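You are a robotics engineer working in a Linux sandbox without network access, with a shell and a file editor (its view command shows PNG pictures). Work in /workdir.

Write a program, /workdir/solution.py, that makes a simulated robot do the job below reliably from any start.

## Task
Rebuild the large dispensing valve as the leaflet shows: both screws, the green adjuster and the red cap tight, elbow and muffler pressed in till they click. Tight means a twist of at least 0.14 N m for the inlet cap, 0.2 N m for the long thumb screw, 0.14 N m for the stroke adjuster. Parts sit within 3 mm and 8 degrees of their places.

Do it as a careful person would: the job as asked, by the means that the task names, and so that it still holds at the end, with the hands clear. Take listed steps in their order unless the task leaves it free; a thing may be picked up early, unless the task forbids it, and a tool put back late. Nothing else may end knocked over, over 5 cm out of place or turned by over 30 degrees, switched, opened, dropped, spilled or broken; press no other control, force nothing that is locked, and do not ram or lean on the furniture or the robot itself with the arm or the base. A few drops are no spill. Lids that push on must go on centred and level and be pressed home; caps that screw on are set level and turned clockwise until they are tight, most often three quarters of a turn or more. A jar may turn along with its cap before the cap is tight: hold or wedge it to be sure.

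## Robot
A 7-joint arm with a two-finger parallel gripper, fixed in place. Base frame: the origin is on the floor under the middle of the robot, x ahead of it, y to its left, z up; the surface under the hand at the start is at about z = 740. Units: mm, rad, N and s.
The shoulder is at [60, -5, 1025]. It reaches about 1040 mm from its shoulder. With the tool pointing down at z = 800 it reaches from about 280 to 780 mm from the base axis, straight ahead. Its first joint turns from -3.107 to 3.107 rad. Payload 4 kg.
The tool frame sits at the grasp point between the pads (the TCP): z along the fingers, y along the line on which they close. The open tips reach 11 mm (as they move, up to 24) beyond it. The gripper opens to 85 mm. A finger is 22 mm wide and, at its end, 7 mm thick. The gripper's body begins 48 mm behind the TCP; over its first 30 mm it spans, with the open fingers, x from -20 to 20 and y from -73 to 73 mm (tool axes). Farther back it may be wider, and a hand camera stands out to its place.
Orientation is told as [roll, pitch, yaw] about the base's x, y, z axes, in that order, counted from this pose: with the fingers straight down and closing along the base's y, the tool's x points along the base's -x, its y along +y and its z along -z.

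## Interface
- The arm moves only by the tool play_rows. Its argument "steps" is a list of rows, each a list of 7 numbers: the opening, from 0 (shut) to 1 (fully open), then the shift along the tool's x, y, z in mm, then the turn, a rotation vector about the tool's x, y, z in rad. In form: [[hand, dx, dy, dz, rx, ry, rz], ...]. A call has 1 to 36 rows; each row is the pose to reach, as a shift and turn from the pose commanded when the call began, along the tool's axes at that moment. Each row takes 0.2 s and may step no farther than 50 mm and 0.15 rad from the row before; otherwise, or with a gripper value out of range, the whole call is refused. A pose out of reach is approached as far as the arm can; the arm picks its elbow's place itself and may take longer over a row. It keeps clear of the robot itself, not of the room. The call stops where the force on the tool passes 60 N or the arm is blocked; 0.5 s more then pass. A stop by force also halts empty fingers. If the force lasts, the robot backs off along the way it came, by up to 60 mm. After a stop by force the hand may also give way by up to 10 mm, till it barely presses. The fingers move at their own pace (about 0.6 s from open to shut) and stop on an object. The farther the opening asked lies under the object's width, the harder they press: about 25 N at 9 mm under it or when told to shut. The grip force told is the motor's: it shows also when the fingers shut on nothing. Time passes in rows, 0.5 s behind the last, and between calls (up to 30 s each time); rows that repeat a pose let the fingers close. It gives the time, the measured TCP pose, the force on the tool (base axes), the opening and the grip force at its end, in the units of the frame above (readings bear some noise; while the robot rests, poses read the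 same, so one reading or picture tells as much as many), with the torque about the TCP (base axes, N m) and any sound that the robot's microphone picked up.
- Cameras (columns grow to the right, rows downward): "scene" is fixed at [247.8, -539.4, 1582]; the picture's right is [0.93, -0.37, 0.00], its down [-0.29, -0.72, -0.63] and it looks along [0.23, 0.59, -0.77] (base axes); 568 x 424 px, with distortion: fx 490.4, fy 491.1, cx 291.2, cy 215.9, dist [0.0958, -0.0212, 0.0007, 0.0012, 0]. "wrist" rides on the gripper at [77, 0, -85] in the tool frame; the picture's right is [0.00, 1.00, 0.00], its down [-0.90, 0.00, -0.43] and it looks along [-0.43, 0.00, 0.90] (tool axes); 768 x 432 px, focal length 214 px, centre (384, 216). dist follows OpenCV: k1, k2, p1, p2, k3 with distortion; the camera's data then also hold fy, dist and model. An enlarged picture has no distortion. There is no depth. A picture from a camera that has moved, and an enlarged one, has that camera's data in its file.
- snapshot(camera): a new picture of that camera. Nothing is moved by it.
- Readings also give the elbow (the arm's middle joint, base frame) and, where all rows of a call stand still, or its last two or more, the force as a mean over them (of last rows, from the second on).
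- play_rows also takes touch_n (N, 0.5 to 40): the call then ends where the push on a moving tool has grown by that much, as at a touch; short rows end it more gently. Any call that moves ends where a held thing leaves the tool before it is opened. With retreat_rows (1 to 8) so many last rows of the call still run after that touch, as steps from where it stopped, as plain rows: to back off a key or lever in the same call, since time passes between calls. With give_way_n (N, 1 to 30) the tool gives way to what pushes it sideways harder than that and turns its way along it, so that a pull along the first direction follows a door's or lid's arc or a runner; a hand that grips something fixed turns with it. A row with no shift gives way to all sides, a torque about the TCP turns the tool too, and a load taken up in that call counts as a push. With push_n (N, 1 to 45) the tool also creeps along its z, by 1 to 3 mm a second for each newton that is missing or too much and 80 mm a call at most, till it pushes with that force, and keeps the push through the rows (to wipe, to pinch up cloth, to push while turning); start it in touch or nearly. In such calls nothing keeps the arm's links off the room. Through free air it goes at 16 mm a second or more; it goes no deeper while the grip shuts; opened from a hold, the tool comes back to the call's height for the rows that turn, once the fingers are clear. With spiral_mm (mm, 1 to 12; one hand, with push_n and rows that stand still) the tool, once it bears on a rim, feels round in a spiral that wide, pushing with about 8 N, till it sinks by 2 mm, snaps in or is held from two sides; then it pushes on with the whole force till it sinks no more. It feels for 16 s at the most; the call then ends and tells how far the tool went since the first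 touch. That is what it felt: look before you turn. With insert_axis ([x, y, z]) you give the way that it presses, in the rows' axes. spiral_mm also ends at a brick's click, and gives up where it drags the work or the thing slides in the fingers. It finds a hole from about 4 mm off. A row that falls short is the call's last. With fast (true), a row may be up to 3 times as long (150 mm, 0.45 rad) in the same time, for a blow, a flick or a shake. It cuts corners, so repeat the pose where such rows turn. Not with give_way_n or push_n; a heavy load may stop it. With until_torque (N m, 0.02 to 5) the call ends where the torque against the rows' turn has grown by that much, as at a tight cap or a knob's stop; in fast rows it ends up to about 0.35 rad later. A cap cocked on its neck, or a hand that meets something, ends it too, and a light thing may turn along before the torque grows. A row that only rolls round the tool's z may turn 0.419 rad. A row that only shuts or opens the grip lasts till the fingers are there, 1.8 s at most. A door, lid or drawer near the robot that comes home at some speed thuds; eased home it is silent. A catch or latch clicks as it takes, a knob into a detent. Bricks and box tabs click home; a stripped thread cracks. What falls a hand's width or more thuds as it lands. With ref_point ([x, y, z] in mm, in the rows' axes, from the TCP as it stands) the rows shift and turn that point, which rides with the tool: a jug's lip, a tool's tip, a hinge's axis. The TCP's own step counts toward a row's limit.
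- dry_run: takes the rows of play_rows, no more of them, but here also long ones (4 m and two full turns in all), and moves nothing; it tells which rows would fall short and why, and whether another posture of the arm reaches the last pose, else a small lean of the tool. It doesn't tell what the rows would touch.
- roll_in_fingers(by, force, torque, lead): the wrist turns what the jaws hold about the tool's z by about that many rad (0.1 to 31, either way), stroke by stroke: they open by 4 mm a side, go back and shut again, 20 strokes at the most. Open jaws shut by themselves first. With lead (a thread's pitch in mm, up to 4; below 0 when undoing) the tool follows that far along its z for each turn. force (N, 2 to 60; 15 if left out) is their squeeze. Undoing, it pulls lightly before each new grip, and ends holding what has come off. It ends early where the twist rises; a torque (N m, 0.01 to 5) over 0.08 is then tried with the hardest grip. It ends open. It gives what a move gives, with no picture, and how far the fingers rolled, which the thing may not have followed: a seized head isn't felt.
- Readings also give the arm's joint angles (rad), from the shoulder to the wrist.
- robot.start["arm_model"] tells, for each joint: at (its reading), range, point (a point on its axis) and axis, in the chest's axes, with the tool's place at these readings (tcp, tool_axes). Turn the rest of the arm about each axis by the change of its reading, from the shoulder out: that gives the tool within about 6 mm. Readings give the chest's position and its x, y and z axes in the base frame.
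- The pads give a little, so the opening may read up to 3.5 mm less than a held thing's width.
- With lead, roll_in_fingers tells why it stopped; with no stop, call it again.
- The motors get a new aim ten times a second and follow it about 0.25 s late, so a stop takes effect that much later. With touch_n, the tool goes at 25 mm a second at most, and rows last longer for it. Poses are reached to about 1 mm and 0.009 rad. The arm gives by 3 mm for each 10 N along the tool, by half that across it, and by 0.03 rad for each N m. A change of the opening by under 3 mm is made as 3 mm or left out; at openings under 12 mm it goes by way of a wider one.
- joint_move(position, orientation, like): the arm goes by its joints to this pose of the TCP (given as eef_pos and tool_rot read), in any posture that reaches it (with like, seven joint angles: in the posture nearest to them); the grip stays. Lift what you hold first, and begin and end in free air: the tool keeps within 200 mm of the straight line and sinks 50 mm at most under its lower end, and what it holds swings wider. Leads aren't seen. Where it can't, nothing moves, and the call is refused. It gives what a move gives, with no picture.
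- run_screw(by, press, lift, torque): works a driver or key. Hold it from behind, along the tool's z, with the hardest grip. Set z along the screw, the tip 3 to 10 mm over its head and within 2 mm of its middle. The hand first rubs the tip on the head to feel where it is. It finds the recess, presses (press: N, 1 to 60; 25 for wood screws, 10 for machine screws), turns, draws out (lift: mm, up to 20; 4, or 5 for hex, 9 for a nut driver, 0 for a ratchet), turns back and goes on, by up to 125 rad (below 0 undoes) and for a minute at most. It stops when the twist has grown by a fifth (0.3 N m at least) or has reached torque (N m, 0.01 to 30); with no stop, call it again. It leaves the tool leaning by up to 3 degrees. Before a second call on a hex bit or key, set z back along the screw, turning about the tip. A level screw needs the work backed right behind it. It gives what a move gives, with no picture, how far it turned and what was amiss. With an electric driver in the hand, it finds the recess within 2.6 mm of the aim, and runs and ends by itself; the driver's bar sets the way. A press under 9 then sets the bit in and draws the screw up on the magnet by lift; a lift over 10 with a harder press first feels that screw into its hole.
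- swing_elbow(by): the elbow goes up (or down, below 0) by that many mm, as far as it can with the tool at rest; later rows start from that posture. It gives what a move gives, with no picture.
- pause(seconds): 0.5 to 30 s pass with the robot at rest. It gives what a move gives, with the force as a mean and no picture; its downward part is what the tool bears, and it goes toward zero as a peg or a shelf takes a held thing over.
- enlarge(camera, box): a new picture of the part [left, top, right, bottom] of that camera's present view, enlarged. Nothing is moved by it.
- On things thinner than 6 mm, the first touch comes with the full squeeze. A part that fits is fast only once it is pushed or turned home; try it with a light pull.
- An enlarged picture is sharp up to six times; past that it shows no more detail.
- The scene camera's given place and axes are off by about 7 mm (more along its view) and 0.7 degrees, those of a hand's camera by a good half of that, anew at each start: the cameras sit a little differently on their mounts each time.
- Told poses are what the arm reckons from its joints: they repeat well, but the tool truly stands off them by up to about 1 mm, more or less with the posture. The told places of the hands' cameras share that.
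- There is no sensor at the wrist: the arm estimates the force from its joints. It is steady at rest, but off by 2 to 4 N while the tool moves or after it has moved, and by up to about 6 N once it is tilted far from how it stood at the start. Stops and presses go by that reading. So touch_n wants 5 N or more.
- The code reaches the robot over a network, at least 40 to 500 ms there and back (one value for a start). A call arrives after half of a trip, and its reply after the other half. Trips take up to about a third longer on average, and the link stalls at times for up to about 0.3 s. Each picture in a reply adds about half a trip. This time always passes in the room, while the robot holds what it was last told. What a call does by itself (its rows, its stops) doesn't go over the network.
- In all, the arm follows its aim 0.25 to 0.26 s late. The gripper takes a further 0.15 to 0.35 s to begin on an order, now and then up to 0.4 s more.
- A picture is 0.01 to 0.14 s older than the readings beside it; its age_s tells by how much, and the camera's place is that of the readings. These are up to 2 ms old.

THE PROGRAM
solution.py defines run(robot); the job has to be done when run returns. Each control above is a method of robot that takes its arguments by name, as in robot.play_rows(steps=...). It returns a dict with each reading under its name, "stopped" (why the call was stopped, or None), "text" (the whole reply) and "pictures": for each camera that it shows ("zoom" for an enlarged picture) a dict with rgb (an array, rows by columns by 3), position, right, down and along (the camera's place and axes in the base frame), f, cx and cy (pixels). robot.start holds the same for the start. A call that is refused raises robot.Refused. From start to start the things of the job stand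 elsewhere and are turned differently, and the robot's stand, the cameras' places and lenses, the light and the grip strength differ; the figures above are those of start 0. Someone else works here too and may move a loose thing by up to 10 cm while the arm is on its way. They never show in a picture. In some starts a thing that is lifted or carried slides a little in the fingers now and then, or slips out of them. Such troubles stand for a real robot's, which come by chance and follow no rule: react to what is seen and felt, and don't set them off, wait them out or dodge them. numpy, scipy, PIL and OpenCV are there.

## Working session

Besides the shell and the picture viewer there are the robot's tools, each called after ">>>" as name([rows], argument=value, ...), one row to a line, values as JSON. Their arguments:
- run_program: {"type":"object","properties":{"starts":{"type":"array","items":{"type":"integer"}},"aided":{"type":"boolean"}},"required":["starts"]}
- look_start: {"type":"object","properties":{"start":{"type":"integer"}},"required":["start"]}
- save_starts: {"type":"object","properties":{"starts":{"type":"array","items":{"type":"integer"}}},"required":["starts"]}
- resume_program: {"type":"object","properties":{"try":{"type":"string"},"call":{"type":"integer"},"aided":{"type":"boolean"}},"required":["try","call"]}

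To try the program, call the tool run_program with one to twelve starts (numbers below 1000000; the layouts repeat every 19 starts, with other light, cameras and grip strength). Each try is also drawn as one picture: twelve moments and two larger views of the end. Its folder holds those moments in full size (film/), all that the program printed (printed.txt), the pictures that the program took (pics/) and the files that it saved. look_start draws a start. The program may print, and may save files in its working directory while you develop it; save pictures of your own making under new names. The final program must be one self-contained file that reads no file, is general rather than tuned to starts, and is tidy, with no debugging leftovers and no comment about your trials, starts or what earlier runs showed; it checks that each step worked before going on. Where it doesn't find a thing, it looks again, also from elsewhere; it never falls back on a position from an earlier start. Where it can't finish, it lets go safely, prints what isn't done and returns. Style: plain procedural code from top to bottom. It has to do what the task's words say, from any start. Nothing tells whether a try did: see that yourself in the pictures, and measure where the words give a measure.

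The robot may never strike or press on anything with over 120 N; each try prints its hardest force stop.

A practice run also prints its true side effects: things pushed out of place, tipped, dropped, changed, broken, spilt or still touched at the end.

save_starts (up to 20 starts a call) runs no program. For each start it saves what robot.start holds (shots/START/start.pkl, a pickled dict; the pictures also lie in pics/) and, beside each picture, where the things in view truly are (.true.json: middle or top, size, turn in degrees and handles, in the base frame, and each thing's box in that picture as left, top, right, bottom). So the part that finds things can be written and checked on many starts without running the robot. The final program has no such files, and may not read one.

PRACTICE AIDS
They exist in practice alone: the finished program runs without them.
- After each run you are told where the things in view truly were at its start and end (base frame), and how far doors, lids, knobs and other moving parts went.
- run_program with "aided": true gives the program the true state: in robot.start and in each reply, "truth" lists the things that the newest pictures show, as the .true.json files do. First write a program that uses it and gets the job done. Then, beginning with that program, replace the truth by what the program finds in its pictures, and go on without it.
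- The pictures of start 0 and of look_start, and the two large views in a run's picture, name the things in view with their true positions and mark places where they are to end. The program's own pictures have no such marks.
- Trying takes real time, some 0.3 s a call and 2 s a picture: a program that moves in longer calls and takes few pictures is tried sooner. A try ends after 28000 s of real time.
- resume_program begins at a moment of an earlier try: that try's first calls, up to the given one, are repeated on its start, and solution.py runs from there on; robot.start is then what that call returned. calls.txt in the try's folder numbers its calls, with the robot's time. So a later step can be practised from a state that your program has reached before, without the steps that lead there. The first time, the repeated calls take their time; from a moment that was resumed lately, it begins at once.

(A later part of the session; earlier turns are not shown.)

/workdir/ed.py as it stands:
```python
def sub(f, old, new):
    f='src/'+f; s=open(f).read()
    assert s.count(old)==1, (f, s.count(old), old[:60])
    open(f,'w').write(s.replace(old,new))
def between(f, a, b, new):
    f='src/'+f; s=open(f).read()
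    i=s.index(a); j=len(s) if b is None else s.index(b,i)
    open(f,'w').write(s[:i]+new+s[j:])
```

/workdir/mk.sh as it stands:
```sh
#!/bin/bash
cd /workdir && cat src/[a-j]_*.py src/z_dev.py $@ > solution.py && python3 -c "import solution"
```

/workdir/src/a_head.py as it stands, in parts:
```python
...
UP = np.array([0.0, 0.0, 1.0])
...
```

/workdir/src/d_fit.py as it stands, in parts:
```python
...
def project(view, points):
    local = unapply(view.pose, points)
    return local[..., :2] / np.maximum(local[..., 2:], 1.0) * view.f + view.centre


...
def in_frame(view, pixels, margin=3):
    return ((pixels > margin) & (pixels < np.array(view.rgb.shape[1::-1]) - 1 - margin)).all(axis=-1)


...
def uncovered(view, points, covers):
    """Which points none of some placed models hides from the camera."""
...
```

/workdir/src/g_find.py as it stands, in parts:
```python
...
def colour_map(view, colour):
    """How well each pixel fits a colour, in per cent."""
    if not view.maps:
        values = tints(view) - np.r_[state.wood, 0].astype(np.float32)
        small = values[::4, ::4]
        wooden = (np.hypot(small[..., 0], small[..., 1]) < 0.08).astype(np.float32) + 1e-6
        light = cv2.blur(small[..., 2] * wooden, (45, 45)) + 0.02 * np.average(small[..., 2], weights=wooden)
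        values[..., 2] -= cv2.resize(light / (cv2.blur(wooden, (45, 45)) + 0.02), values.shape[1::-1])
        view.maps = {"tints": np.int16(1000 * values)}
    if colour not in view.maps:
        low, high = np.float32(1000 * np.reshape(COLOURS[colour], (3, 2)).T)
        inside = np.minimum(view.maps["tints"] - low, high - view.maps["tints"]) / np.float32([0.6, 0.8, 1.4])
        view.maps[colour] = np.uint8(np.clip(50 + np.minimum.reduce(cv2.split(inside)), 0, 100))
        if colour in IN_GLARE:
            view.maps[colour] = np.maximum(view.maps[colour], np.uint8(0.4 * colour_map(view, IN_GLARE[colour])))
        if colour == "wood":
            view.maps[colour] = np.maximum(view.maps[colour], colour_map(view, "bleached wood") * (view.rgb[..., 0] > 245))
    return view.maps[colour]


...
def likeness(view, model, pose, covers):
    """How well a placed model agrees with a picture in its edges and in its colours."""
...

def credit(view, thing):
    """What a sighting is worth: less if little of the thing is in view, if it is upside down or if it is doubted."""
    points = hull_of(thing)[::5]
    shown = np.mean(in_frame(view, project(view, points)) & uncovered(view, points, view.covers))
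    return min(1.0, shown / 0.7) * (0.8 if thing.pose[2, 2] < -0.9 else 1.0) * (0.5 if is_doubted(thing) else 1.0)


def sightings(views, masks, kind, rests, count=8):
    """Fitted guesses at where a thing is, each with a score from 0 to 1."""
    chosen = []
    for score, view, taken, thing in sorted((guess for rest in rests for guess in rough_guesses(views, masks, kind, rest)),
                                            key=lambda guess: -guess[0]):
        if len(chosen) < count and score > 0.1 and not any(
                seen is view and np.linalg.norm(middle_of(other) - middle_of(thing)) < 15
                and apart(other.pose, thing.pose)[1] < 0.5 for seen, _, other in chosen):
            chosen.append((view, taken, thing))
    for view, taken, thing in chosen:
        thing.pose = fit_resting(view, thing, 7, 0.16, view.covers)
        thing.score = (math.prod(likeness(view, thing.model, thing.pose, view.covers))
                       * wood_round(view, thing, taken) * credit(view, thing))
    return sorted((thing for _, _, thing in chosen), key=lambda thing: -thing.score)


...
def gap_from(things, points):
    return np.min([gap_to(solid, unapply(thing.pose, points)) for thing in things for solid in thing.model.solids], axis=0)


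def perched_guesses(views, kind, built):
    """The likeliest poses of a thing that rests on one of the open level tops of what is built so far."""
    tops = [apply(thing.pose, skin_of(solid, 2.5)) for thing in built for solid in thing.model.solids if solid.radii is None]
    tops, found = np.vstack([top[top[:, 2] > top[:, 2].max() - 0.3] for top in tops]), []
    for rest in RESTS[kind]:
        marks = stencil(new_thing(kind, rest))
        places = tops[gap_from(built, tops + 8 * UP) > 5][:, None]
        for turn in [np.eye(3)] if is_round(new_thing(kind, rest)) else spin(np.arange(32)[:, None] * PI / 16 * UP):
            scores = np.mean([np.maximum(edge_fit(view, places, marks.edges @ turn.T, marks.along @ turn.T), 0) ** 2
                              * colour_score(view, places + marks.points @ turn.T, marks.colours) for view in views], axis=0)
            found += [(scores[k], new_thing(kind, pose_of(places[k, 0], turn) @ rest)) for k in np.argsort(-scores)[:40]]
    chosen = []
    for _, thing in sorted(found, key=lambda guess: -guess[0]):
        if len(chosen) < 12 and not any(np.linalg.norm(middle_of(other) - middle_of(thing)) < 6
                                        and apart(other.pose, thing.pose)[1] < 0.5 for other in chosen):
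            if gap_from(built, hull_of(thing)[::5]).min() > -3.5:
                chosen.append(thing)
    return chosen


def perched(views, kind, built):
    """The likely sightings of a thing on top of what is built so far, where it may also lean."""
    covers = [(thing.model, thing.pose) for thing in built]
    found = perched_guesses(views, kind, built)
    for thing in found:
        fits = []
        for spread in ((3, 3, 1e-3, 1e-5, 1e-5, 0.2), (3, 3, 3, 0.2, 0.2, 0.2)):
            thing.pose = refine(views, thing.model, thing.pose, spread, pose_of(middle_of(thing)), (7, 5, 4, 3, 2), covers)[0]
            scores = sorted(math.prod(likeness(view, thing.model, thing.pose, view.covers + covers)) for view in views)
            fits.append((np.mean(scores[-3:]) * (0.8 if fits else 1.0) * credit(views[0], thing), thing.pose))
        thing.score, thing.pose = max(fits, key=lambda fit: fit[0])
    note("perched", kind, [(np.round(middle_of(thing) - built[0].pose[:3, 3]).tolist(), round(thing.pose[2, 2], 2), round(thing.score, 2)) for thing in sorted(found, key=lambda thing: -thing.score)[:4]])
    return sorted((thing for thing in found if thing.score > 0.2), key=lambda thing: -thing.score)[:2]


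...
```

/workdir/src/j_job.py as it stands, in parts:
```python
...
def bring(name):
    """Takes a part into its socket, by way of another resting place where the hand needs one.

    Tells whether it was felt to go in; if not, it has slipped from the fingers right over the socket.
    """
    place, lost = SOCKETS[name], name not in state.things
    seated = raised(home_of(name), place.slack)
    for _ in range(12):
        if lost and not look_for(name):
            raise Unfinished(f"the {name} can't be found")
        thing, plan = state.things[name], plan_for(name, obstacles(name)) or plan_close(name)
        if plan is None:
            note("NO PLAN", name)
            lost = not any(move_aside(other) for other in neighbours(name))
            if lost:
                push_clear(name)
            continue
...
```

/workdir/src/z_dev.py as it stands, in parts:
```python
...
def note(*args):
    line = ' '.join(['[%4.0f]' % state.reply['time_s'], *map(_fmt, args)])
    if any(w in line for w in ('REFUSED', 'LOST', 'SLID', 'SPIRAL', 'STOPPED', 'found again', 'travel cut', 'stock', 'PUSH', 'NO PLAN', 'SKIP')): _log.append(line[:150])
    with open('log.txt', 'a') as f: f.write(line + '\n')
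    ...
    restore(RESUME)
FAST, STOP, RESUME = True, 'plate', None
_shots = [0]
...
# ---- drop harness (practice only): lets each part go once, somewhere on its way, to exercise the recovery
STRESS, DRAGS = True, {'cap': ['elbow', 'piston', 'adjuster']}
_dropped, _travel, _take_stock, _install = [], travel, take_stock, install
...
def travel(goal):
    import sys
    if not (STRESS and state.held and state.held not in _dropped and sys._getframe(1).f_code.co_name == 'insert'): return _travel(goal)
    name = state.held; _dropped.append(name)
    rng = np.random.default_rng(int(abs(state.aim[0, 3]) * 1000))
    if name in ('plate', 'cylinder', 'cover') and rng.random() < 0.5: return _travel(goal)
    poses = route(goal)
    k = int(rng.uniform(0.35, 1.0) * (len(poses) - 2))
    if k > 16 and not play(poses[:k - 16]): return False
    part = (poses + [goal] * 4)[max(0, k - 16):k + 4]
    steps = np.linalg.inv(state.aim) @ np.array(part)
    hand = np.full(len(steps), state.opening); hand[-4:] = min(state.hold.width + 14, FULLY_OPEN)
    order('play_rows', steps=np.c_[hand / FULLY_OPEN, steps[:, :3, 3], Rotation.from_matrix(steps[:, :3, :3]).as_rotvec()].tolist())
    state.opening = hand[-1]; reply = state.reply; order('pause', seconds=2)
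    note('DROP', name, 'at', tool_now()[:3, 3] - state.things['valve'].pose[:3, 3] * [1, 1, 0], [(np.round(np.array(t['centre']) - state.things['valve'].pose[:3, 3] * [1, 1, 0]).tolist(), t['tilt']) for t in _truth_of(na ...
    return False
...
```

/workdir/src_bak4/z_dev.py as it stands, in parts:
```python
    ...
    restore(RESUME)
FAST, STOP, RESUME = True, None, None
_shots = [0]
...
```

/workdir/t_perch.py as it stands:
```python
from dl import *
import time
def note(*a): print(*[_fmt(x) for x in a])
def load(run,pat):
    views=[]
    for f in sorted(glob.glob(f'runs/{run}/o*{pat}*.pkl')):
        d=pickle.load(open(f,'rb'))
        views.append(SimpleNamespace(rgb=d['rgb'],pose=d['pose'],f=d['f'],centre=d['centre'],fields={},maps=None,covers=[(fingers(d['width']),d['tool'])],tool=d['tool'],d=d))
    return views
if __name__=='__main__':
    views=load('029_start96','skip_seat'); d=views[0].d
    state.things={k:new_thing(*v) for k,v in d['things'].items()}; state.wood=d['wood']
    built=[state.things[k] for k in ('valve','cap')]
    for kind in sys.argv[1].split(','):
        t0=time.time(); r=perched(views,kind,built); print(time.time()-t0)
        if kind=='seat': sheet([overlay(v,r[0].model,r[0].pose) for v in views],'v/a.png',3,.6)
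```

```bash
cd /workdir && cat > e1.py <<'EOF'
from ed import *
sub('g_find.py','    if not view.maps:\n','    if "tints" not in view.maps:\n')
sub('g_find.py','view.maps = {"tints": np.int16(1000 * values)}','view.maps["tints"] = np.int16(1000 * values)')
sub('f_look.py','maps=None','maps={}')
EOF
PYTHONPATH=. python3 e1.py && sed -i 's/maps=None/maps={}/g' dl.py t_*.py && ./mk.sh && python3 t_perch.py "seat,lantern ring,packing,spring,piston,muffler,screw"
```

```text
7.0933616161346436
4.319552659988403
3.6991336345672607
4.136574745178223
11.332964897155762
5.7399091720581055
7.672455072402954
```

```bash
cd /workdir && sed -i 's/^def note(\*a).*/import dl; dl.note=lambda *a: print(*[dl._fmt(x) for x in a])/' t_perch.py && python3 t_perch.py "seat,lantern ring,packing,spring,piston,muffler,screw"
```

```text
perched seat [([-9.0, 48.0, 9.0], np.float64(1.0), np.float64(0.53)), ([-9.0, 48.0, 9.0], np.float64(-1.0), np.float64(0.35)), ([-8.0, 47.0, 11.0], np.float64(0.05), np.float64(0.14)), ([-32.0, 49.0, -55.0], np.float64(0.0), np.float64(0.13))]
6.703141450881958
perched lantern ring [([-9.0, 46.0, 8.0], np.float64(1.0), np.float64(0.05)), ([-11.0, 31.0, 11.0], np.float64(0.0), np.float64(0.05)), ([11.0, 4.0, 10.0], np.float64(0.0), np.float64(0.03)), ([-4.0, 32.0, 11.0], np.float64(0.0), np.float64(0.03))]
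5.691317796707153
perched packing [([-19.0, 14.0, -55.0], np.float64(0.0), np.float64(0.61)), ([-19.0, 14.0, -55.0], np.float64(-0.0), np.float64(0.61)), ([6.0, 44.0, 10.0], np.float64(-0.0), np.float64(0.12)), ([14.0, 2.0, 10.0], np.float64(-0.0), np.float64(0.1))]
6.50881814956665
perched spring [([-16.0, 96.0, 10.0], np.float64(0.0), np.float64(0.02)), ([-8.0, 49.0, 12.0], np.float64(1.0), np.float64(0.02)), ([-40.0, 89.0, -56.0], np.float64(0.0), np.float64(0.01)), ([-38.0, 99.0, -56.0], np.float64(-0.0), np.float64(0.01))]
5.557355642318726
perched piston [([-22.0, 1.0, -51.0], np.float64(-0.0), np.float64(0.11)), ([32.0, 93.0, -51.0], np.float64(-0.02), np.float64(0.08)), ([32.0, 28.0, -50.0], np.float64(0.0), np.float64(0.08)), ([32.0, 35.0, -51.0], np.float64(0.02), np.float64(0.07))]
8.136332035064697
perched muffler [([-11.0, 34.0, 9.0], np.float64(0.0), np.float64(0.07)), ([6.0, 49.0, 9.0], np.float64(0.02), np.float64(0.05)), ([-33.0, 60.0, -57.0], np.float64(-0.0), np.float64(0.04)), ([-32.0, 31.0, -57.0], np.float64(0.0), np.float64(0.04))]
6.1530280113220215
perched screw [([27.0, 56.0, -55.0], np.float64(0.09), np.float64(0.34)), ([26.0, 77.0, -55.0], np.float64(0.09), np.float64(0.34)), ([36.0, 77.0, -54.0], np.float64(0.05), np.float64(0.12)), ([36.0, 25.0, -54.0], np.float64(0.04), np.float64(0.1))]
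6.634591817855835
```

View /workdir/v/a.png

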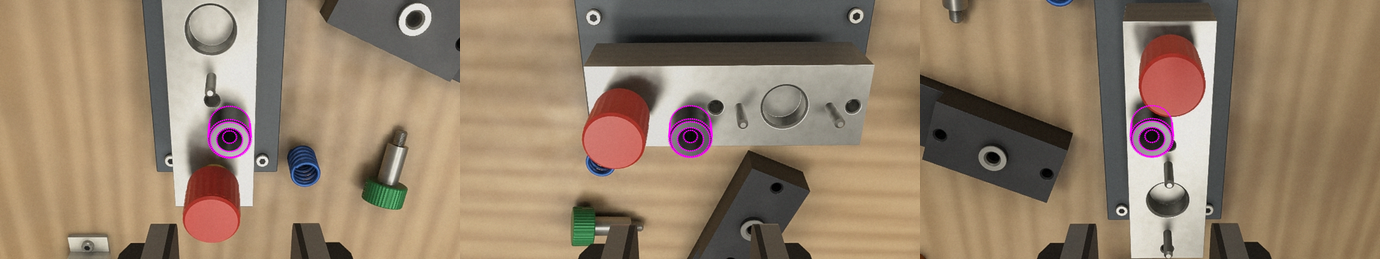

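```bash
cd /workdir && cat > e1.py <<'EOF'
from ed import *
sub('g_find.py','def credit(view, thing):','def credit(view, thing, covers):')
sub('g_find.py','in_frame(view, project(view, points)) & uncovered(view, points, view.covers))','in_frame(view, project(view, points)) & uncovered(view, points, covers))')
sub('g_find.py','* credit(view, thing))','* credit(view, thing, view.covers))')
sub('g_find.py','''            scores = sorted(math.prod(likeness(view, thing.model, thing.pose, view.covers + covers)) for view in views)
            fits.append((np.mean(scores[-3:]) * (0.8 if fits else 1.0) * credit(views[0], thing), thing.pose))
''','''            scores = sorted(math.prod(likeness(view, thing.model, thing.pose, view.covers + covers))
                            * credit(view, thing, view.covers + covers) for view in views)
            fits.append((np.mean(scores[-2:]) * (0.8 if fits else 1.0), thing.pose))
''')
sub('g_find.py','''    tops, found = np.vstack([top[top[:, 2] > top[:, 2].max() - 0.3] for top in tops]), []
''','''    tops = np.vstack([top[top[:, 2] > top[:, 2].max() - 0.3] for top in tops])
    places, found = tops[np.minimum(gap_from(built, tops + 8 * UP), gap_from(built, tops + 30 * UP)) > 5][:, None], []
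''')
sub('g_find.py','''        places = tops[gap_from(built, tops + 8 * UP) > 5][:, None]
''','')
EOF
PYTHONPATH=. python3 e1.py && ./mk.sh && python3 t_perch.py "seat,lantern ring,packing,spring,piston,muffler,screw,strainer,elbow,cup" | sed 's/np.float64//g'
```

```text
perched seat [([-9.0, 48.0, 9.0], (1.0), (0.58)), ([-9.0, 48.0, 9.0], (-1.0), (0.39)), ([-32.0, 49.0, -55.0], (0.0), (0.19)), ([-8.0, 47.0, 11.0], (0.05), (0.15))]
6.796666383743286
perched lantern ring [([-9.0, 47.0, 7.0], (1.0), (0.06)), ([-11.0, 31.0, 11.0], (0.0), (0.05)), ([-4.0, 32.0, 11.0], (0.0), (0.05)), ([11.0, 4.0, 10.0], (0.0), (0.05))]
5.2931578159332275
perched packing [([6.0, 44.0, 10.0], (-0.0), (0.14)), ([14.0, 2.0, 10.0], (-0.0), (0.12)), ([1.0, 7.0, 10.0], (-0.0), (0.1)), ([-11.0, 32.0, 10.0], (-0.0), (0.1))]
4.704979658126831
perched spring [([-8.0, 49.0, 12.0], (1.0), (0.02)), ([-16.0, 96.0, 10.0], (0.0), (0.02)), ([-38.0, 99.0, -56.0], (-0.0), (0.01)), ([-40.0, 111.0, -53.0], (0.02), (0.01))]
4.76533317565918
perched piston [([32.0, 28.0, -50.0], (0.0), (0.12)), ([33.0, 18.0, -51.0], (0.0), (0.11)), ([32.0, 35.0, -51.0], (0.02), (0.1)), ([27.0, 93.0, -51.0], (0.03), (0.08))]
10.037250757217407
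perched muffler [([-11.0, 34.0, 9.0], (0.0), (0.08)), ([6.0, 49.0, 9.0], (0.02), (0.06)), ([-33.0, 60.0, -57.0], (-0.0), (0.06)), ([-32.0, 31.0, -57.0], (0.0), (0.06))]
5.788028955459595
perched screw [([-28.0, 39.0, -55.0], (0.09), (0.26)), ([36.0, 77.0, -54.0], (0.05), (0.13)), ([36.0, 25.0, -54.0], (0.04), (0.13)), ([36.0, 18.0, -54.0], (0.05), (0.1))]
6.703481197357178
perched strainer [([-6.0, 51.0, 12.0], (-1.0), (0.1)), ([-6.0, 49.0, 16.0], (1.0), (0.08)), ([-6.0, 44.0, 12.0], (-1.0), (0.08)), ([-32.0, 41.0, -55.0], (-1.0), (0.08))]
5.400015354156494
perched elbow [([-11.0, 38.0, 6.0], (-0.0), (0.02)), ([-11.0, 30.0, 6.0], (0.0), (0.02)), ([-11.0, 23.0, 6.0], (0.0), (0.02)), ([-47.0, 92.0, -59.0], (-0.02), (0.01))]
7.521819829940796
perched cup [([32.0, 78.0, -50.0], (-0.04), (0.01)), ([32.0, 9.0, -50.0], (-0.01), (0.01)), ([32.0, 86.0, -50.0], (-0.05), (0.01)), ([-9.0, 46.0, 5.0], (1.0), (0.01))]
4.392058849334717
```

```bash
cd /workdir && sed -i 's/for thing in found if thing.score > 0.2)/for thing in found if thing.score > 0.28)/' src/g_find.py && for d in runs/026* runs/027* runs/028*; do echo "$d $(grep -c 'lifted' $d/log.txt) lifts: $(grep -h -E 'LOST|found again|Stopped' $d/log.txt | cut -c1-70 | tr '\n' '|')"; done; grep -h -E "DROP|PUSH" runs/029*/log.txt | cut -c1-200
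```

```text
runs/026_start58 23 lifts: [ 645] found again cup <[303.54, 373.48, 751.0] [-0.0, -3.1416, 0.0]> |
runs/026_start60 23 lifts: [1094] LOST elbow 15.60 stopped in row 3: the held thing left the tool|[1099] found again elbow <[424.38, 290.15, 746.5] [-1.4615, 0.6805, -0|[1115] LOST elbow 15.60 stopped in row 8: the held thing left the tool|[1119] found again elbow <[434.03, 229.36, 746.5] [0.5335, 1.9146, 1.9|[1202] found again muffler <[510.21, 201.05, 748.85] [-0.4502, 1.5235,|
runs/026_start66 22 lifts: [ 150] LOST cover 33.90 stopped in row 5: the held thing left the tool|[ 486] found again cover <[619.84, -243.65, 740.0] [-0.0, -0.0, -0.449|[ 532] LOST first screw 14.70 stopped in row 5: the held thing left th|[ 548] found again first screw <[598.46, -372.47, 742.85] [-0.7612, 1.|[ 573] found again first screw <[627.79, -482.99, 742.85] [-0.9752, 1.|[ 584] found again first screw <[563.14, -686.71, 742.85] [-0.0507, 1.|
runs/026_start71 21 lifts: 
runs/026_start72 21 lifts: [ 170] found again cap <[559.07, 274.62, 740.0] [0.0, 0.0, 0.0]> 0.64|[ 452] LOST piston 3.20 stopped in row 4: the held thing left the tool|[ 461] found again piston <[545.06, 332.47, 754.6] [1.5357, 0.9587, -1|[ 714] LOST elbow 6.00 None None|[ 722] found again elbow <[546.04, 1.66, 746.5] [-1.514, 0.4928, -0.49|[ 748] LOST elbow 6.00 None None|[ 756] found again elbow <[547.85, 2.53, 746.5] [-1.5147, 0.4897, -0.4|[ 782] LOST elbow 6.00 None None|[ 792] found again elbow <[548.1, 3.48, 746.5] [-1.513, 0.4973, -0.497|[ 818] LOST elbow 6.00 None None|[ 826] found again elbow <[547.79, 4.47, 746.5] [-1.5138, 0.4937, -0.4|[ 851] LOST elbow 6.00 None None|[ 859] found again elbow <[548.01, 4.71, 746.5] [-1.5142, 0.492, -0.49|[ 884] LOST elbow 6.00 None None|[ 892] found again elbow <[548.17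, 5.44, 746.5] [-1.5134, 0.4957, -0.4|[ 919] LOST elbow 6.00 None None|[ 926] found again elbow <[548.01, 6.04, 746.5] [-1.5132, 0.4965, -0.4|[ 952] LOST elbow 6.00 None None|[ 960] found again elbow <[548.39, 7.29, 746.5] [-1.5116, 0.5033, -0.5|[ 985] LOST elbow 6.00 None None|[ 998] found again elbow <[548.43, 8.32, 746.5] [-1.5137, 0.4943, -0.4|[1022] LOST elbow 6.00 None None|
runs/026_start73 21 lifts: 
runs/026_start75 25 lifts: [ 236] LOST lantern ring 10.60 stopped in row 3: the held thing left t|[ 240] found again lantern ring <[516.31, -59.78, 740.0] [-0.0, 0.0, 0|[ 342] LOST cylinder 33.70 stopped in row 8: the held thing left the t|[ 346] found again cylinder <[587.87, -358.46, 740.0] [-0.0, 0.0, -0.1|[ 368] LOST cylinder 34.30 stopped in row 19: the held thing left the |[ 372] found again cylinder <[651.42, -239.19, 740.0] [0.0, 0.0, -2.05|
runs/027_start76 24 lifts: [ 868] LOST second screw 14.80 stopped in row 5: the held thing left t|[1340] LOST elbow 15.20 stopped in row 3: the held thing left the tool|[1350] found again elbow <[517.77, 248.92, 746.5] [1.3035, -1.049, -1.|[1481] LOST muffler 7.00 stopped in row 7: the held thing left the too|[1491] found again muffler <[485.6, 223.48, 748.85] [-2.0495, 0.3289, |
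runs/027_start78 21 lifts: [ 348] LOST seat 10.80 stopped in row 3: the held thing left the tool;|
runs/027_start80 21 lifts: [ 339] found again seat <[505.89, 197.47, 740.0] [-0.0, -0.0, 0.0]> 0.|
runs/027_start81 21 lifts: [1572] found again muffler <[472.39, 69.24, 748.85] [-1.4722, 1.0143, |
runs/027_start82 28 lifts: [ 336] LOST seat 10.80 stopped in row 15: the held thing left the tool|[ 343] found again seat <[548.26, 8.39, 750.5] [0.3699, 1.539, -0.3699|[ 390] LOST seat 10.80 stopped in row 14: the held thing left the tool|[ 396] found again seat <[774.02, -346.4, 740.0] [-0.0, -0.0, -0.0]> 0|[ 477] found again packing <[419.29, 445.99, 740.0] [0.0, 0.0, -0.0]> |[ 628] LOST piston 3.20 stopped in row 3: the held thing left the tool|[1081] LOST second screw 14.80 stopped in row 4: the held thing left t|[1544] LOST elbow 15.70 stopped in row 4: the held thing left the tool|[1551] found again elbow <[279.22, 438.54, 746.5] [1.169, 1.2698, 1.26|
runs/027_start83 20 lifts: [ 326] found again seat <[715.8, 19.4, 740.0] [0.0, -0.0, -0.0]> 0.53|
runs/027_start84 19 lifts: [ 171] found again cap <[361.25, 142.74, 740.0] [-0.0, -0.0, 0.0]> 0.5|
runs/028_start77 13 lifts: [ 443] LOST plate 34.00 stopped in row 3: the held thing left the tool|[ 659] LOST spring 9.20 stopped in row 19: the held thing left the too|
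runs/028_start85 19 lifts: [1329] LOST elbow 15.30 None None|[1335] found again elbow <[738.48, 33.23, 746.5] [-1.0991, 1.3666, -1.|[1438] found again elbow <[605.34, -131.26, 746.5] [1.4262, 0.7804, 0.|
runs/028_start86 21 lifts: [ 480] found again cylinder <[363.59, -244.49, 740.0] [-0.0, -0.0, -2.|[ 565] LOST piston 4.50 stopped in row 19: the held thing left the too|[ 577] found again piston <[428.43, -107.93, 754.6] [2.0456, 0.3354, -|[1284] LOST adjuster 17.90 stopped in row 6: the held thing left the t|[1296] found again adjuster <[383.91, 272.54, 744.66] [-0.0147, 1.3257|
runs/028_start87 22 lifts: [ 412] found again plate <[405.41, -85.88, 740.0] [-0.0, 0.0, -1.9767]|[ 705] LOST first screw 14.80 stopped in row 5: the held thing left th|[1432] found again elbow <[517.31, -37.65, 746.5] [1.4292, 0.7723, 0.7|
runs/028_start88 0 lifts: 
runs/028_start89 15 lifts: [ 162] LOST strainer 5.00 None None|[ 166] found again strainer <[522.3, 312.45, 740.0] [0.0, -0.0, 0.0]> |[ 930] LOST second screw 14.40 stopped in row 9: the held thing left t|[ 936] found again second screw <[695.05, -70.15, 742.85] [1.2015, 1.1|
runs/028_start91 23 lifts: [ 350] LOST seat 11.20 stopped in row 6: the held thing left the tool;|[ 356] found again seat <[507.36, -161.64, 740.0] [-0.0, -0.0, 0.0]> 0|[1142] LOST second screw 14.80 stopped in row 5: the held thing left t|[1676] LOST elbow 2.70 stopped in row 5: the held thing left the tool;|[1683] found again elbow <[447.79, -15.39, 746.5] [-0.4247, -1.9894, 1|[1699] LOST elbow 15.60 stopped in row 9: the held thing left the tool|
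runs/028_start93 24 lifts: [ 396] LOST plate 33.50 stopped in row 3: the held thing left the tool|[1370] found again elbow <[514.75, -17.26, 746.5] [-1.1658, 1.2745, -1|[1434] found again elbow <[554.55, -61.06, 746.5] [0.5345, -1.9139, -1|[1529] found again elbow <[630.64, 41.53, 746.5] [1.0355, -1.4469, -1.|
[ 148] DROP strainer at [5.89, 96.96, 887.7] [([11.0, 137.0, 747.0], 90)]
[ 304] DROP cap at [-20.31, 199.76, 890.8] [([-37.0, 247.0, 755.0], 0)]
[ 356] DROP seat at [-0.41, -0.04, 860.3] [([170.0, 17.0, 750.0], 90)]
[ 582] DROP lantern ring at [-33.81, 60.26, 898.1] [([-245.0, 108.0, 751.0], 90)]
[ 799] DROP packing at [0.49, 0.06, 854.4] [([155.0, 59.0, 751.0], 90)]
[ 174] DROP strainer at [0.53, 82.15, 887.1] [([117.0, 17.0, 747.0], 90)]
[ 545] DROP cap at [-10.67, 145.35, 891.6] [([-19.0, 172.0, 755.0], 0)]
[ 605] DROP seat at [-3.77, 20.45, 900.5] [([-10.0, 48.0, 821.0], 0)]
[1117] DROP lantern ring at [28.13, 149.45, 898.8] [([35.0, 198.0, 747.0], 0)]
[1328] DROP packing at [11.33, 147.15, 893.8] [([-16.0, 179.0, 746.0], 0)]
```

```bash
cd /workdir && cat > e1.py <<'EOF'
from ed import *
sub('j_job.py','    for _ in range(12):\n        if lost','    for _ in range(16):\n        if lost')
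sub('z_dev.py',"FAST, STOP, RESUME = True, 'plate', None","FAST, STOP, RESUME = True, None, None")
sub('z_dev.py',"{'cap': ['elbow', 'piston', 'adjuster']}","{'cap': ['elbow'], 'seat': ['muffler'], 'plate': ['piston']}")
sub('z_dev.py',"rng.uniform(0.35, 1.0)","rng.uniform(0.45, 0.97)")
sub('z_dev.py',"'SKIP')): _log","'SKIP')) and 'found again' not in line: _log")
EOF
PYTHONPATH=. python3 e1.py && ./mk.sh
```

```text
(no output)
```

>>> run_program(starts=[119,126], aided=true)

```text
start 119: the program ran to its end; ended at 1010 s after 499 calls; force stops 0; side effects: none; picture: runs/030_start119/film.png
truly, at the start (base frame, mm): carbide seat middle [395.0, 256.0, 749.0], turned -99.0 degrees; lantern ring middle [511.0, -165.0, 747.0], turned 155.0 degrees; stem packing middle [348.0, 205.0, 746.0], turned -90.0 degrees; isolator plate middle [716.0, -344.0, 746.0], turned 12.0 degrees; air cylinder middle [355.0, -209.0, 767.0], turned 32.0 degrees; buffer ring middle [583.0, 125.0, 746.0], turned -142.0 degrees; closing spring middle [461.0, 320.0, 753.0], turned 47.0 degrees; spring cup middle [310.0, 249.0, 745.0], turned -24.0 degrees; cylinder cover middle [393.0, -31.0, 755.0], turned -17.0 degrees; inlet strainer middle [600.0, 80.0, 754.0], turned 19.0 degrees; needle piston middle [537.0, -326.0, 754.0], turned 162.0 degrees; inlet cap middle [683.0, -20.0, 755.0], turned 178.0 degrees; long thumb screw middle [618.0, -188.0, 803.0], turned -90.0 degrees; long thumb screw middle [618.0, -312.0, 803.0], turned -90.0 degrees; stroke adjuster middle [627.0, 18.0, 751.0], turned 90.0 degrees; air elbow middle [416.0, 58.0, 746.0], turned -20.0 degrees
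truly, at the end (base frame, mm): stem packing middle [518.0, -20.0, 817.0], turned 17.0 degrees; isolator plate middle [518.0, -20.0, 818.0], turned -90.0 degrees; air cylinder middle [458.0, -101.0, 772.0], turned -6.0 degrees; buffer ring middle [583.0, 125.0, 746.0], turned -142.0 degrees; closing spring middle [461.0, 320.0, 753.0], turned 47.0 degrees; spring cup middle [310.0, 249.0, 745.0], turned -24.0 degrees; cylinder cover middle [392.0, -30.0, 755.0], turned -17.0 degrees; needle piston middle [502.0, -314.0, 754.0], turned -18.0 degrees; inlet cap middle [518.0, 62.0, 835.0], turned 12.0 degrees; long thumb screw middle [618.0, -188.0, 803.0], turned -90.0 degrees; long thumb screw middle [618.0, -312.0, 803.0], turned -90.0 degrees; stroke adjuster middle [627.0, 17.0, 750.0], turned 91.0 degrees; air elbow middle [344.0, 104.0, 746.0], turned -35.0 degrees; exhaust muffler middle [421.0, 154.0, 749.0], turned -64.0 degrees
Stopped: one survey is enough. Not done: cylinder, buffer ring, piston, spring, cup, cover, first screw, second screw, adjuster, elbow, muffler.
[ 106] stock {'first screw': 0.28} missing []
[ 138] LOST strainer 28.40 None None
[ 257] PUSH elbow [-86.6, 50.0, 0.0] -2.09 0.00 [-86.57, 49.83, 0.38] None
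[ 261] PUSH truth elbow [([416.0, 58.0, 746.0], 90, -20.0), ([344.0, 104.0, 746.0], 90, -35.0)]
[ 282] LOST cap 42.00 None None
[ 390] stock {'cylinder': 0.24, 'piston': 0.29, 'cap': 0.15, 'first screw': 0.29, 'second screw': 0.29} missing []
[ 511] PUSH muffler [0.0, 100.0, 0.0] 1.57 0.00 [0.78, 100.27, 0.08] None
[ 514] PUSH truth muffler []
[ 540] LOST seat 34.80 None None
[ 634] LOST lantern ring 35.20 None None
[ 702] LOST packing 35.20 None None
[ 751] PUSH piston [-43.47, 11.65, 0.0] -3.40 0.35 [-43.63, 11.63, 0.2] None
done 6

start 126: the program crashed; ended at 2628 s after 914 calls; force stops 2, the hardest at 86 N; side effects: none; picture: runs/030_start126/film.png
truly, at the start (base frame, mm): carbide seat middle [513.0, 146.0, 749.0], turned -102.0 degrees; lantern ring middle [460.0, 75.0, 747.0], turned -25.0 degrees; stem packing middle [617.0, 71.0, 746.0], turned -124.0 degrees; isolator plate middle [404.0, -62.0, 746.0], turned 40.0 degrees; air cylinder middle [411.0, -381.0, 767.0], turned -136.0 degrees; buffer ring middle [630.0, -161.0, 746.0], turned -6.0 degrees; closing spring middle [664.0, -15.0, 753.0], turned 89.0 degrees; spring cup middle [412.0, 188.0, 745.0], turned -173.0 degrees; cylinder cover middle [555.0, -321.0, 755.0], turned 51.0 degrees; inlet strainer middle [599.0, 136.0, 754.0], turned -19.0 degrees; needle piston middle [472.0, -203.0, 754.0], turned -61.0 degrees; inlet cap middle [503.0, 234.0, 755.0], turned 178.0 degrees; long thumb screw middle [668.0, -238.0, 803.0], turned -90.0 degrees; long thumb screw middle [668.0, -362.0, 803.0], turned -90.0 degrees; stroke adjuster middle [615.0, 323.0, 751.0], turned 61.0 degrees; air elbow middle [453.0, 245.0, 746.0], turned -34.0 degrees
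truly, at the end (base frame, mm): isolator plate middle [568.0, -69.0, 818.0], turned -90.0 degrees; air cylinder middle [568.0, -69.0, 851.0], turned -90.0 degrees; cylinder cover middle [568.0, -104.0, 886.0], turned -90.0 degrees; inlet strainer middle [579.0, 41.0, 762.0], turned -76.0 degrees; inlet cap middle [568.0, 12.0, 836.0], turned 52.0 degrees; long thumb screw middle [568.0, -105.0, 869.0], turned -34.0 degrees; stroke adjuster middle [568.0, -69.0, 921.0], turned 127.0 degrees; air elbow middle [575.0, -139.0, 903.0], turned -93.0 degrees; exhaust muffler middle [746.0, 202.0, 749.0], turned -148.0 degrees; leaflet middle [850.0, -11.0, 873.0], turned -93.0 degrees
Traceback (most recent call last):
  File "solution.py", line 1989, in run
    install(name)
    ~~~~~~~^^^^^^
  File "solution.py", line 2083, in install
    _install(name)
    ~~~~~~~~^^^^^^
  File "solution.py", line 1933, in install
    if put_in(name) > SEATED:
       ~~~~~~^^^^^^
  File "solution.py", line 1907, in put_in
    felt = bring(name)
  File "solution.py", line 1873, in bring
    if lost and not look_for(name):
                    ~~~~~~~~^^^^^^
  File "solution.py", line 1276, in look_for
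    if confirm(name, [thing] * bool(stayed)) or look_round(name, place) or look_on_valve(name):
                                                                           ~~~~~~~~~~~~~^^^^^^
  File "solution.py", line 1252, in look_on_valve
    built = [state.things[other] for other in ["valve"] + state.done]
             ~~~~~~~~~~~~^^^^^^^
KeyError: 'strainer'
```

```bash
cd /workdir; grep -v -E "truth |checkpoint|mount|screw in rack|lifted|closed|host |grip " runs/030_start119/log.txt | sed 's/np.float64//g' | cut -c1-230
```

```text
[   8] unwound [-0.14, 0.07, -0.15, 1.61, 0.01, 1.46, -0.01] <[400.2, -0.6, 1100.6] [-3.1416, 0.0025, 0.0031]> None
[ 106] stock {'first screw': 0.28} missing []
[ 106] hemmed in []
[ 106] plan strainer pick 14.30 -3.77 0.00 38.30 put valve [518.29, 63.67, 856.51] 1.57 -0.00
[ 127] refit strainer [0.55, 0.27] moved [0.49, -0.53, -0.0]
[ 138] DROP strainer at [0.66, 83.53, 887.2] [([51.0, 76.0, 751.0], 111)]
[ 138] LOST strainer 28.40 None None
[ 141] check strainer e 0.11 c 0.09 off [-0.35, -0.0, 12.09] 0.00
[ 146] check strainer e 0.15 c 0.15 off [-0.39, 0.62, -1.93] -0.00
[ 150] check strainer e 0.07 c 0.11 off [-0.25, -0.23, -1.9] -0.00
[ 154] on table strainer [([574.0, 58.0, 747.0], 0.3)]
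[ 157] refit strainer [0.23] moved [-1.5, -2.95, 0.0]
[ 157] found again strainer <[558.54, 63.52, 747.2] [0.4122, 1.5312, -0.4122]> 0.30
[ 157] plan strainer pick 14.30 -3.67 -0.50 21.30 put None [512.34, 193.68, 775.1] -0.74 0.93
[ 164] refit strainer [0.2] moved [1.56, 0.7, 0.0]
[ 180] set down [-0.09, 0.1, 3.12] [2.0, -0.2, 1.8]
[ 183] plan strainer pick 14.30 -2.83 0.00 38.30 put valve [518.29, 63.67, 856.51] 1.57 -0.00
[ 188] refit strainer [0.073, 0.095] moved [0.44, 0.99, 28.0]
[ 191] on table strainer [([489.0, 212.0, 747.0], 0.33)]
[ 194] refit strainer [0.55] moved [0.3, 0.15, -0.0]
[ 194] found again strainer <[502.66, 202.06, 747.2] [-1.8642, 0.6012, 1.8642]> 0.33
[ 194] plan strainer pick 14.30 -3.77 0.65 38.30 put None [505.38, 219.76, 777.96] -1.92 -0.78
[ 199] refit strainer [0.43] moved [0.12, -0.41, -0.0]
[ 214] set down [0.16, -0.22, 0.09] [0.4, 2.1, 3.6]
[ 216] plan strainer pick 14.30 -2.20 0.00 38.30 put valve [518.29, 63.67, 856.51] -4.71 0.00
[ 219] refit strainer [0.66, 0.31] moved [-0.01, -1.15, 0.0]
[ 236] lowered strainer short -0.36 off [-0.57, -0.36] [-0.4, -0.1, 1.1] None
[ 240] check strainer e 0.62 c 0.81 off [0.2, 0.52, -1.96] 0.00
[ 257] PUSH elbow [-86.6, 50.0, 0.0] -2.09 0.00 [-86.57, 49.83, 0.38] None
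[ 264] on table elbow [([346.0, 111.0, 746.0], 0.35), ([346.0, 111.0, 746.0], 0.18), ([347.0, 112.0, 746.0], 0.15), ([338.0, 116.0, 746.0], 0.14)]
[ 267] refit elbow [0.45] moved [0.62, -0.65, 0.0]
[ 267] found again elbow <[328.55, 92.99, 746.5] [-1.5141, 0.4924, -0.4924]> 0.35
[ 267] plan cap pick 28 -4.08 0.00 52 put valve [518.29, 63.67, 853.82] 1.57 -0.00
[ 271] refit cap [0.68, 0.42] moved [0.41, -0.4, -0.0]
[ 282] DROP cap at [29.66, 72.53, 890.4] [([213.0, -66.0, 754.0], 90)]
[ 282] LOST cap 42.00 None None
[ 287] on table cap []
[ 291] on table cap []
[ 299] on table cap []
[ 319] perched cap [([-20.0, 16.0, 14.0], (-0.0), (0.01)), ([-16.0, 12.0, 14.0], (-0.04), (0.01)), ([-41.0, -22.0, -51.0], (-0.0), (0.01)), ([-20.0, -33.0, 15.0], (1.0), (0.01))]
[ 390] stock {'cylinder': 0.24, 'piston': 0.29, 'cap': 0.15, 'first screw': 0.29, 'second screw': 0.29} missing []
[ 400] refit cap [0.178, 0.157] moved [5.95, -0.02, -0.0]
[ 400] found again cap <[735.71, -80.38, 740.0] [-0.0, 0.0, -0.0]> 0.15
[ 400] plan cap pick 28 -2.83 0.35 35 put None [494.44, 202.41, 775.81] -2.71 0.35
[ 410] refit cap [0.156, 0.135] moved [1.28, -1.89, -0.0]
[ 413] on table cap [([732.0, -84.0, 754.0], 0.27), ([731.0, -84.0, 754.0], 0.27), ([729.0, -84.0, 754.0], 0.14), ([729.0, -84.0, 754.0], 0.12)]
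[ 416] refit cap [0.76] moved [-0.039, -0.057, -0.0]
[ 416] found again cap <[718.69, -91.05, 754.0] [-0.3917, 1.5351, 0.3917]> 0.27
[ 416] plan cap pick 28 0.50 -0.20 38 put None [499.58, 205.15, 771.54] -3.49 -0.20
[ 434] refit cap [0.57] moved [-0.66, -0.48, 0.0]
[ 439] WAY OUT cap [-32.89, 11.97, 0.0]
[ 452] set down [-0.01, -0.18, 0.6] [-0.7, -0.3, 1.6]
[ 455] plan cap pick 28 -3.49 0.50 52 put None [502.14, 210.88, 775.11] -1.92 -0.77
[ 459] refit cap [0.82] moved [0.89, 2.75, 0.0]
[ 472] set down [-0.33, 0.1, -0.45] [0.5, 0.1, 4.3]
[ 475] plan cap pick 28 -2.83 0.00 52 put valve [518.29, 63.67, 853.82] 1.57 0.00
[ 478] refit cap [0.68, 0.48] moved [2.42, 2.65, 0.0]
[ 495] lowered cap short 0.29 off [-0.27, -0.71] [-0.6, 0.4, 2.4] None
[ 499] check cap e 0.78 c 0.99 off [0.06, -0.87, 0.04] 0.00
[ 511] PUSH muffler [0.0, 100.0, 0.0] 1.57 0.00 [0.78, 100.27, 0.08] None
[ 520] on table muffler [([421.0, 155.0, 749.0], 0.45)]
[ 523] refit muffler [0.59] moved [0.33, -0.27, -0.0]
[ 523] found again muffler <[442.49, 165.54, 748.85] [1.9622, 0.4654, -1.9622]> 0.45
[ 523] plan seat pick 21 -2.51 0.00 45 put valve [518.44, -19.33, 838.73] 1.57 0.00
[ 526] refit seat [0.55, 0.43] moved [1.43, -0.41, 0.0]
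[ 540] DROP seat at [0.76, 0.03, 899.2] [([-6.0, 43.0, 821.0], 0)]
[ 540] LOST seat 34.80 None None
[ 545] on table seat []
[ 550] on table seat []
[ 558] on table seat []
[ 579] perched seat [([-6.0, 44.0, 9.0], (1.0), (0.6)), ([-6.0, 44.0, 9.0], (-1.0), (0.41)), ([-5.0, 44.0, 11.0], (-0.0), (0.24)), ([-6.0, 44.0, 10.0], (0.0), (0.23))]
[ 594] refit seat [0.71, 0.55] moved [0.01, -0.23, -0.0]
[ 594] found again seat <[512.76, 24.67, 811.93] [-0.0, 0.0, -0.0]> 0.60
[ 594] plan seat pick 21 -1.57 0.00 45 put valve [518.44, -19.33, 838.73] 1.57 0.00
[ 601] refit seat [0.62, 0.46] moved [0.25, 0.15, -0.0]
[ 619] lowered seat short 0.19 off [0.66, 0.42] [0.3, 1.5, 1.3] None
[ 621] plan lantern ring pick 21 -4.08 0.00 45 put valve [518.44, -19.33, 838.73] 1.57 -0.00
[ 624] refit lantern ring [0.5] moved [0.58, -0.26, 0.0]
[ 634] DROP lantern ring at [1.26, -13.07, 877.2] [([1.0, -110.0, 751.0], 90)]
[ 634] LOST lantern ring 35.20 None None
[ 639] on table lantern ring [([519.0, -129.0, 750.0], 0.35), ([519.0, -129.0, 750.0], 0.34), ([519.0, -128.0, 750.0], 0.23), ([523.0, -130.0, 751.0], 0.14), ([524.0, -128.0, 750.0], 0.14), ([522.0, -128.0, 747.0], 0.12)]
[ 642] refit lantern ring [0.66] moved [0.26, -0.04, 0.0]
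[ 642] found again lantern ring <[520.09, -121.22, 750.5] [1.2656, 1.1719, -1.2656]> 0.35
[ 642] plan lantern ring pick 21 -1.65 0.92 45 put None [502.46, -187.48, 774.87] -3.93 -0.29
[ 648] refit lantern ring [0.55] moved [0.061, -0.175, 0.0]
[ 663] set down [0.05, -0.29, 0.48] [-0.4, -0.5, 1.7]
[ 666] plan lantern ring pick 21 -3.77 0.00 45 put valve [518.44, -19.33, 838.73] -4.71 -0.00
[ 668] refit lantern ring [0.5] moved [-0.29, 0.25, 0.0]
[ 681] lowered lantern ring short -0.39 off [-0.177, -0.089] [-0.9, -0.3, 0.8] None
[ 685] check lantern ring e 0.69 c 0.87 off [0.21, 0.23, 0.63] 0.00
[ 685] plan packing pick 21 -3.14 0.00 45 put valve [518.44, -19.33, 839.73] 1.57 0.00
[ 690] refit packing [0.67] moved [0.71, 0.33, 0.0]
[ 702] DROP packing at [-46.74, 103.33, 894.5] [([-73.0, 156.0, 746.0], 0)]
[ 702] LOST packing 35.20 None None
[ 706] on table packing [([445.0, 137.0, 746.0], 0.43), ([444.0, 138.0, 750.0], 0.21)]
[ 709] refit packing [0.64] moved [0.53, 0.15, 0.0]
[ 709] found again packing <[445.24, 137.58, 740.0] [-0.0, 0.0, 0.0]> 0.43
[ 709] plan packing pick 21 -0.94 0.00 45 put valve [518.44, -19.33, 839.73] 1.57 0.00
[ 717] refit packing [0.68] moved [-0.17, 0.22, 0.0]
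[ 735] lowered packing short 0.04 off [0.172, -0.058] [0.5, 0.4, 1.4] None
[ 740] check packing e 0.71 c 0.99 off [0.19, -0.35, -0.09] -0.00
[ 751] PUSH piston [-43.47, 11.65, 0.0] -3.40 0.35 [-43.63, 11.63, 0.2] None
[ 756] on table piston [([510.0, -300.0, 755.0], 0.25)]
[ 760] refit piston [0.42] moved [-3.92, -0.07, 0.0]
[ 760] found again piston <[488.56, -358.03, 754.6] [-0.981, 1.3385, 0.981]> 0.25
[ 760] plan plate pick 44 -2.93 0.20 68 put None [518.46, -187.59, 765.89] -3.90 0.20
[ 765] refit plate [0.66] moved [0.18, -0.8, 0.0]
[ 778] set down [0.08, -0.24, 0.4] [-1.0, 1.2, 3.5]
[ 780] plan plate pick 44 -3.90 0.00 68 put valve [518.44, -19.33, 837.07] -4.71 -0.00
[ 782] refit plate [0.71] moved [0.37, -0.27, -0.0]
[ 793] DROP plate at [0.26, -21.67, 872.2] [([-6.0, -101.0, 750.0], 5)]
[ 793] LOST plate 57.60 None None
[ 798] on table plate [([511.0, -120.0, 747.0], 0.53), ([511.0, -120.0, 747.0], 0.53), ([504.0, -110.0, 747.0], 0.13)]
[ 801] refit plate [0.43] moved [0.08, 0.91, 0.0]
[ 801] found again plate <[511.33, -119.56, 740.0] [0.0, -0.0, 2.19]> 0.53
[ 801] plan plate pick 44 -4.09 0.00 68 put valve [518.44, -19.33, 837.07] -4.71 -0.00
[ 805] refit plate [0.37] moved [-0.054, 0.128, 0.0]
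[ 819] lowered plate short 0.54 off [-0.22, 0.68] [-3.0, 1.6, 4.4] None
[ 823] check plate e 0.67 c 0.76 off [0.3, -0.37, -0.06] -0.00
[ 823] plan cylinder pick 44 -2.58 0.00 68 put plate [518.44, -19.33, 870.07] -4.71 -0.00
[ 831] refit cylinder [0.6] moved [0.046, -0.01, 0.0]
[ 844] DROP cylinder at [-27.44, -53.97, 893.3] [([-61.0, -76.0, 773.0], 21)]
[ 844] LOST cylinder 58.00 None None
[ 848] on table cylinder [([456.0, -102.0, 766.0], 0.23), ([456.0, -102.0, 766.0], 0.22)]
[ 851] refit cylinder [0.29] moved [0.96, 2.4, -0.0]
[ 851] found again cylinder <[456.85, -99.99, 740.0] [-0.0, 0.0, -0.0933]> 0.23
[ 851] plan cylinder pick 44 -3.23 0.00 60 put plate [518.44, -19.33, 870.07] -4.71 0.00
[ 854] refit cylinder [0.182] moved [-0.5, 0.58, -0.0]
[ 859] LOST cylinder 50.00 None None
[ 865] on table cylinder [([457.0, -105.0, 766.0], 0.18), ([457.0, -106.0, 766.0], 0.17)]
[ 871] on table cylinder [([458.0, -106.0, 766.0], 0.13), ([458.0, -105.0, 766.0], 0.13)]
[ 880] on table cylinder []
[ 901] perched cylinder [([-21.0, 21.0, 38.0], (1.0), (0.05)), ([-40.0, -54.0, -39.0], (1.0), (0.04)), ([-40.0, -58.0, -39.0], (1.0), (0.03)), ([-16.0, 1.0, 38.0], (1.0), (0.03))]
[ 981] stock {'cap': 0.27, 'second screw': 0.3} missing ['cylinder']
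[ 981] on table cylinder []
[ 981] SKIP cylinder one survey is enough [([458.0, -101.0, 772.0], 16, -6.0)]
```

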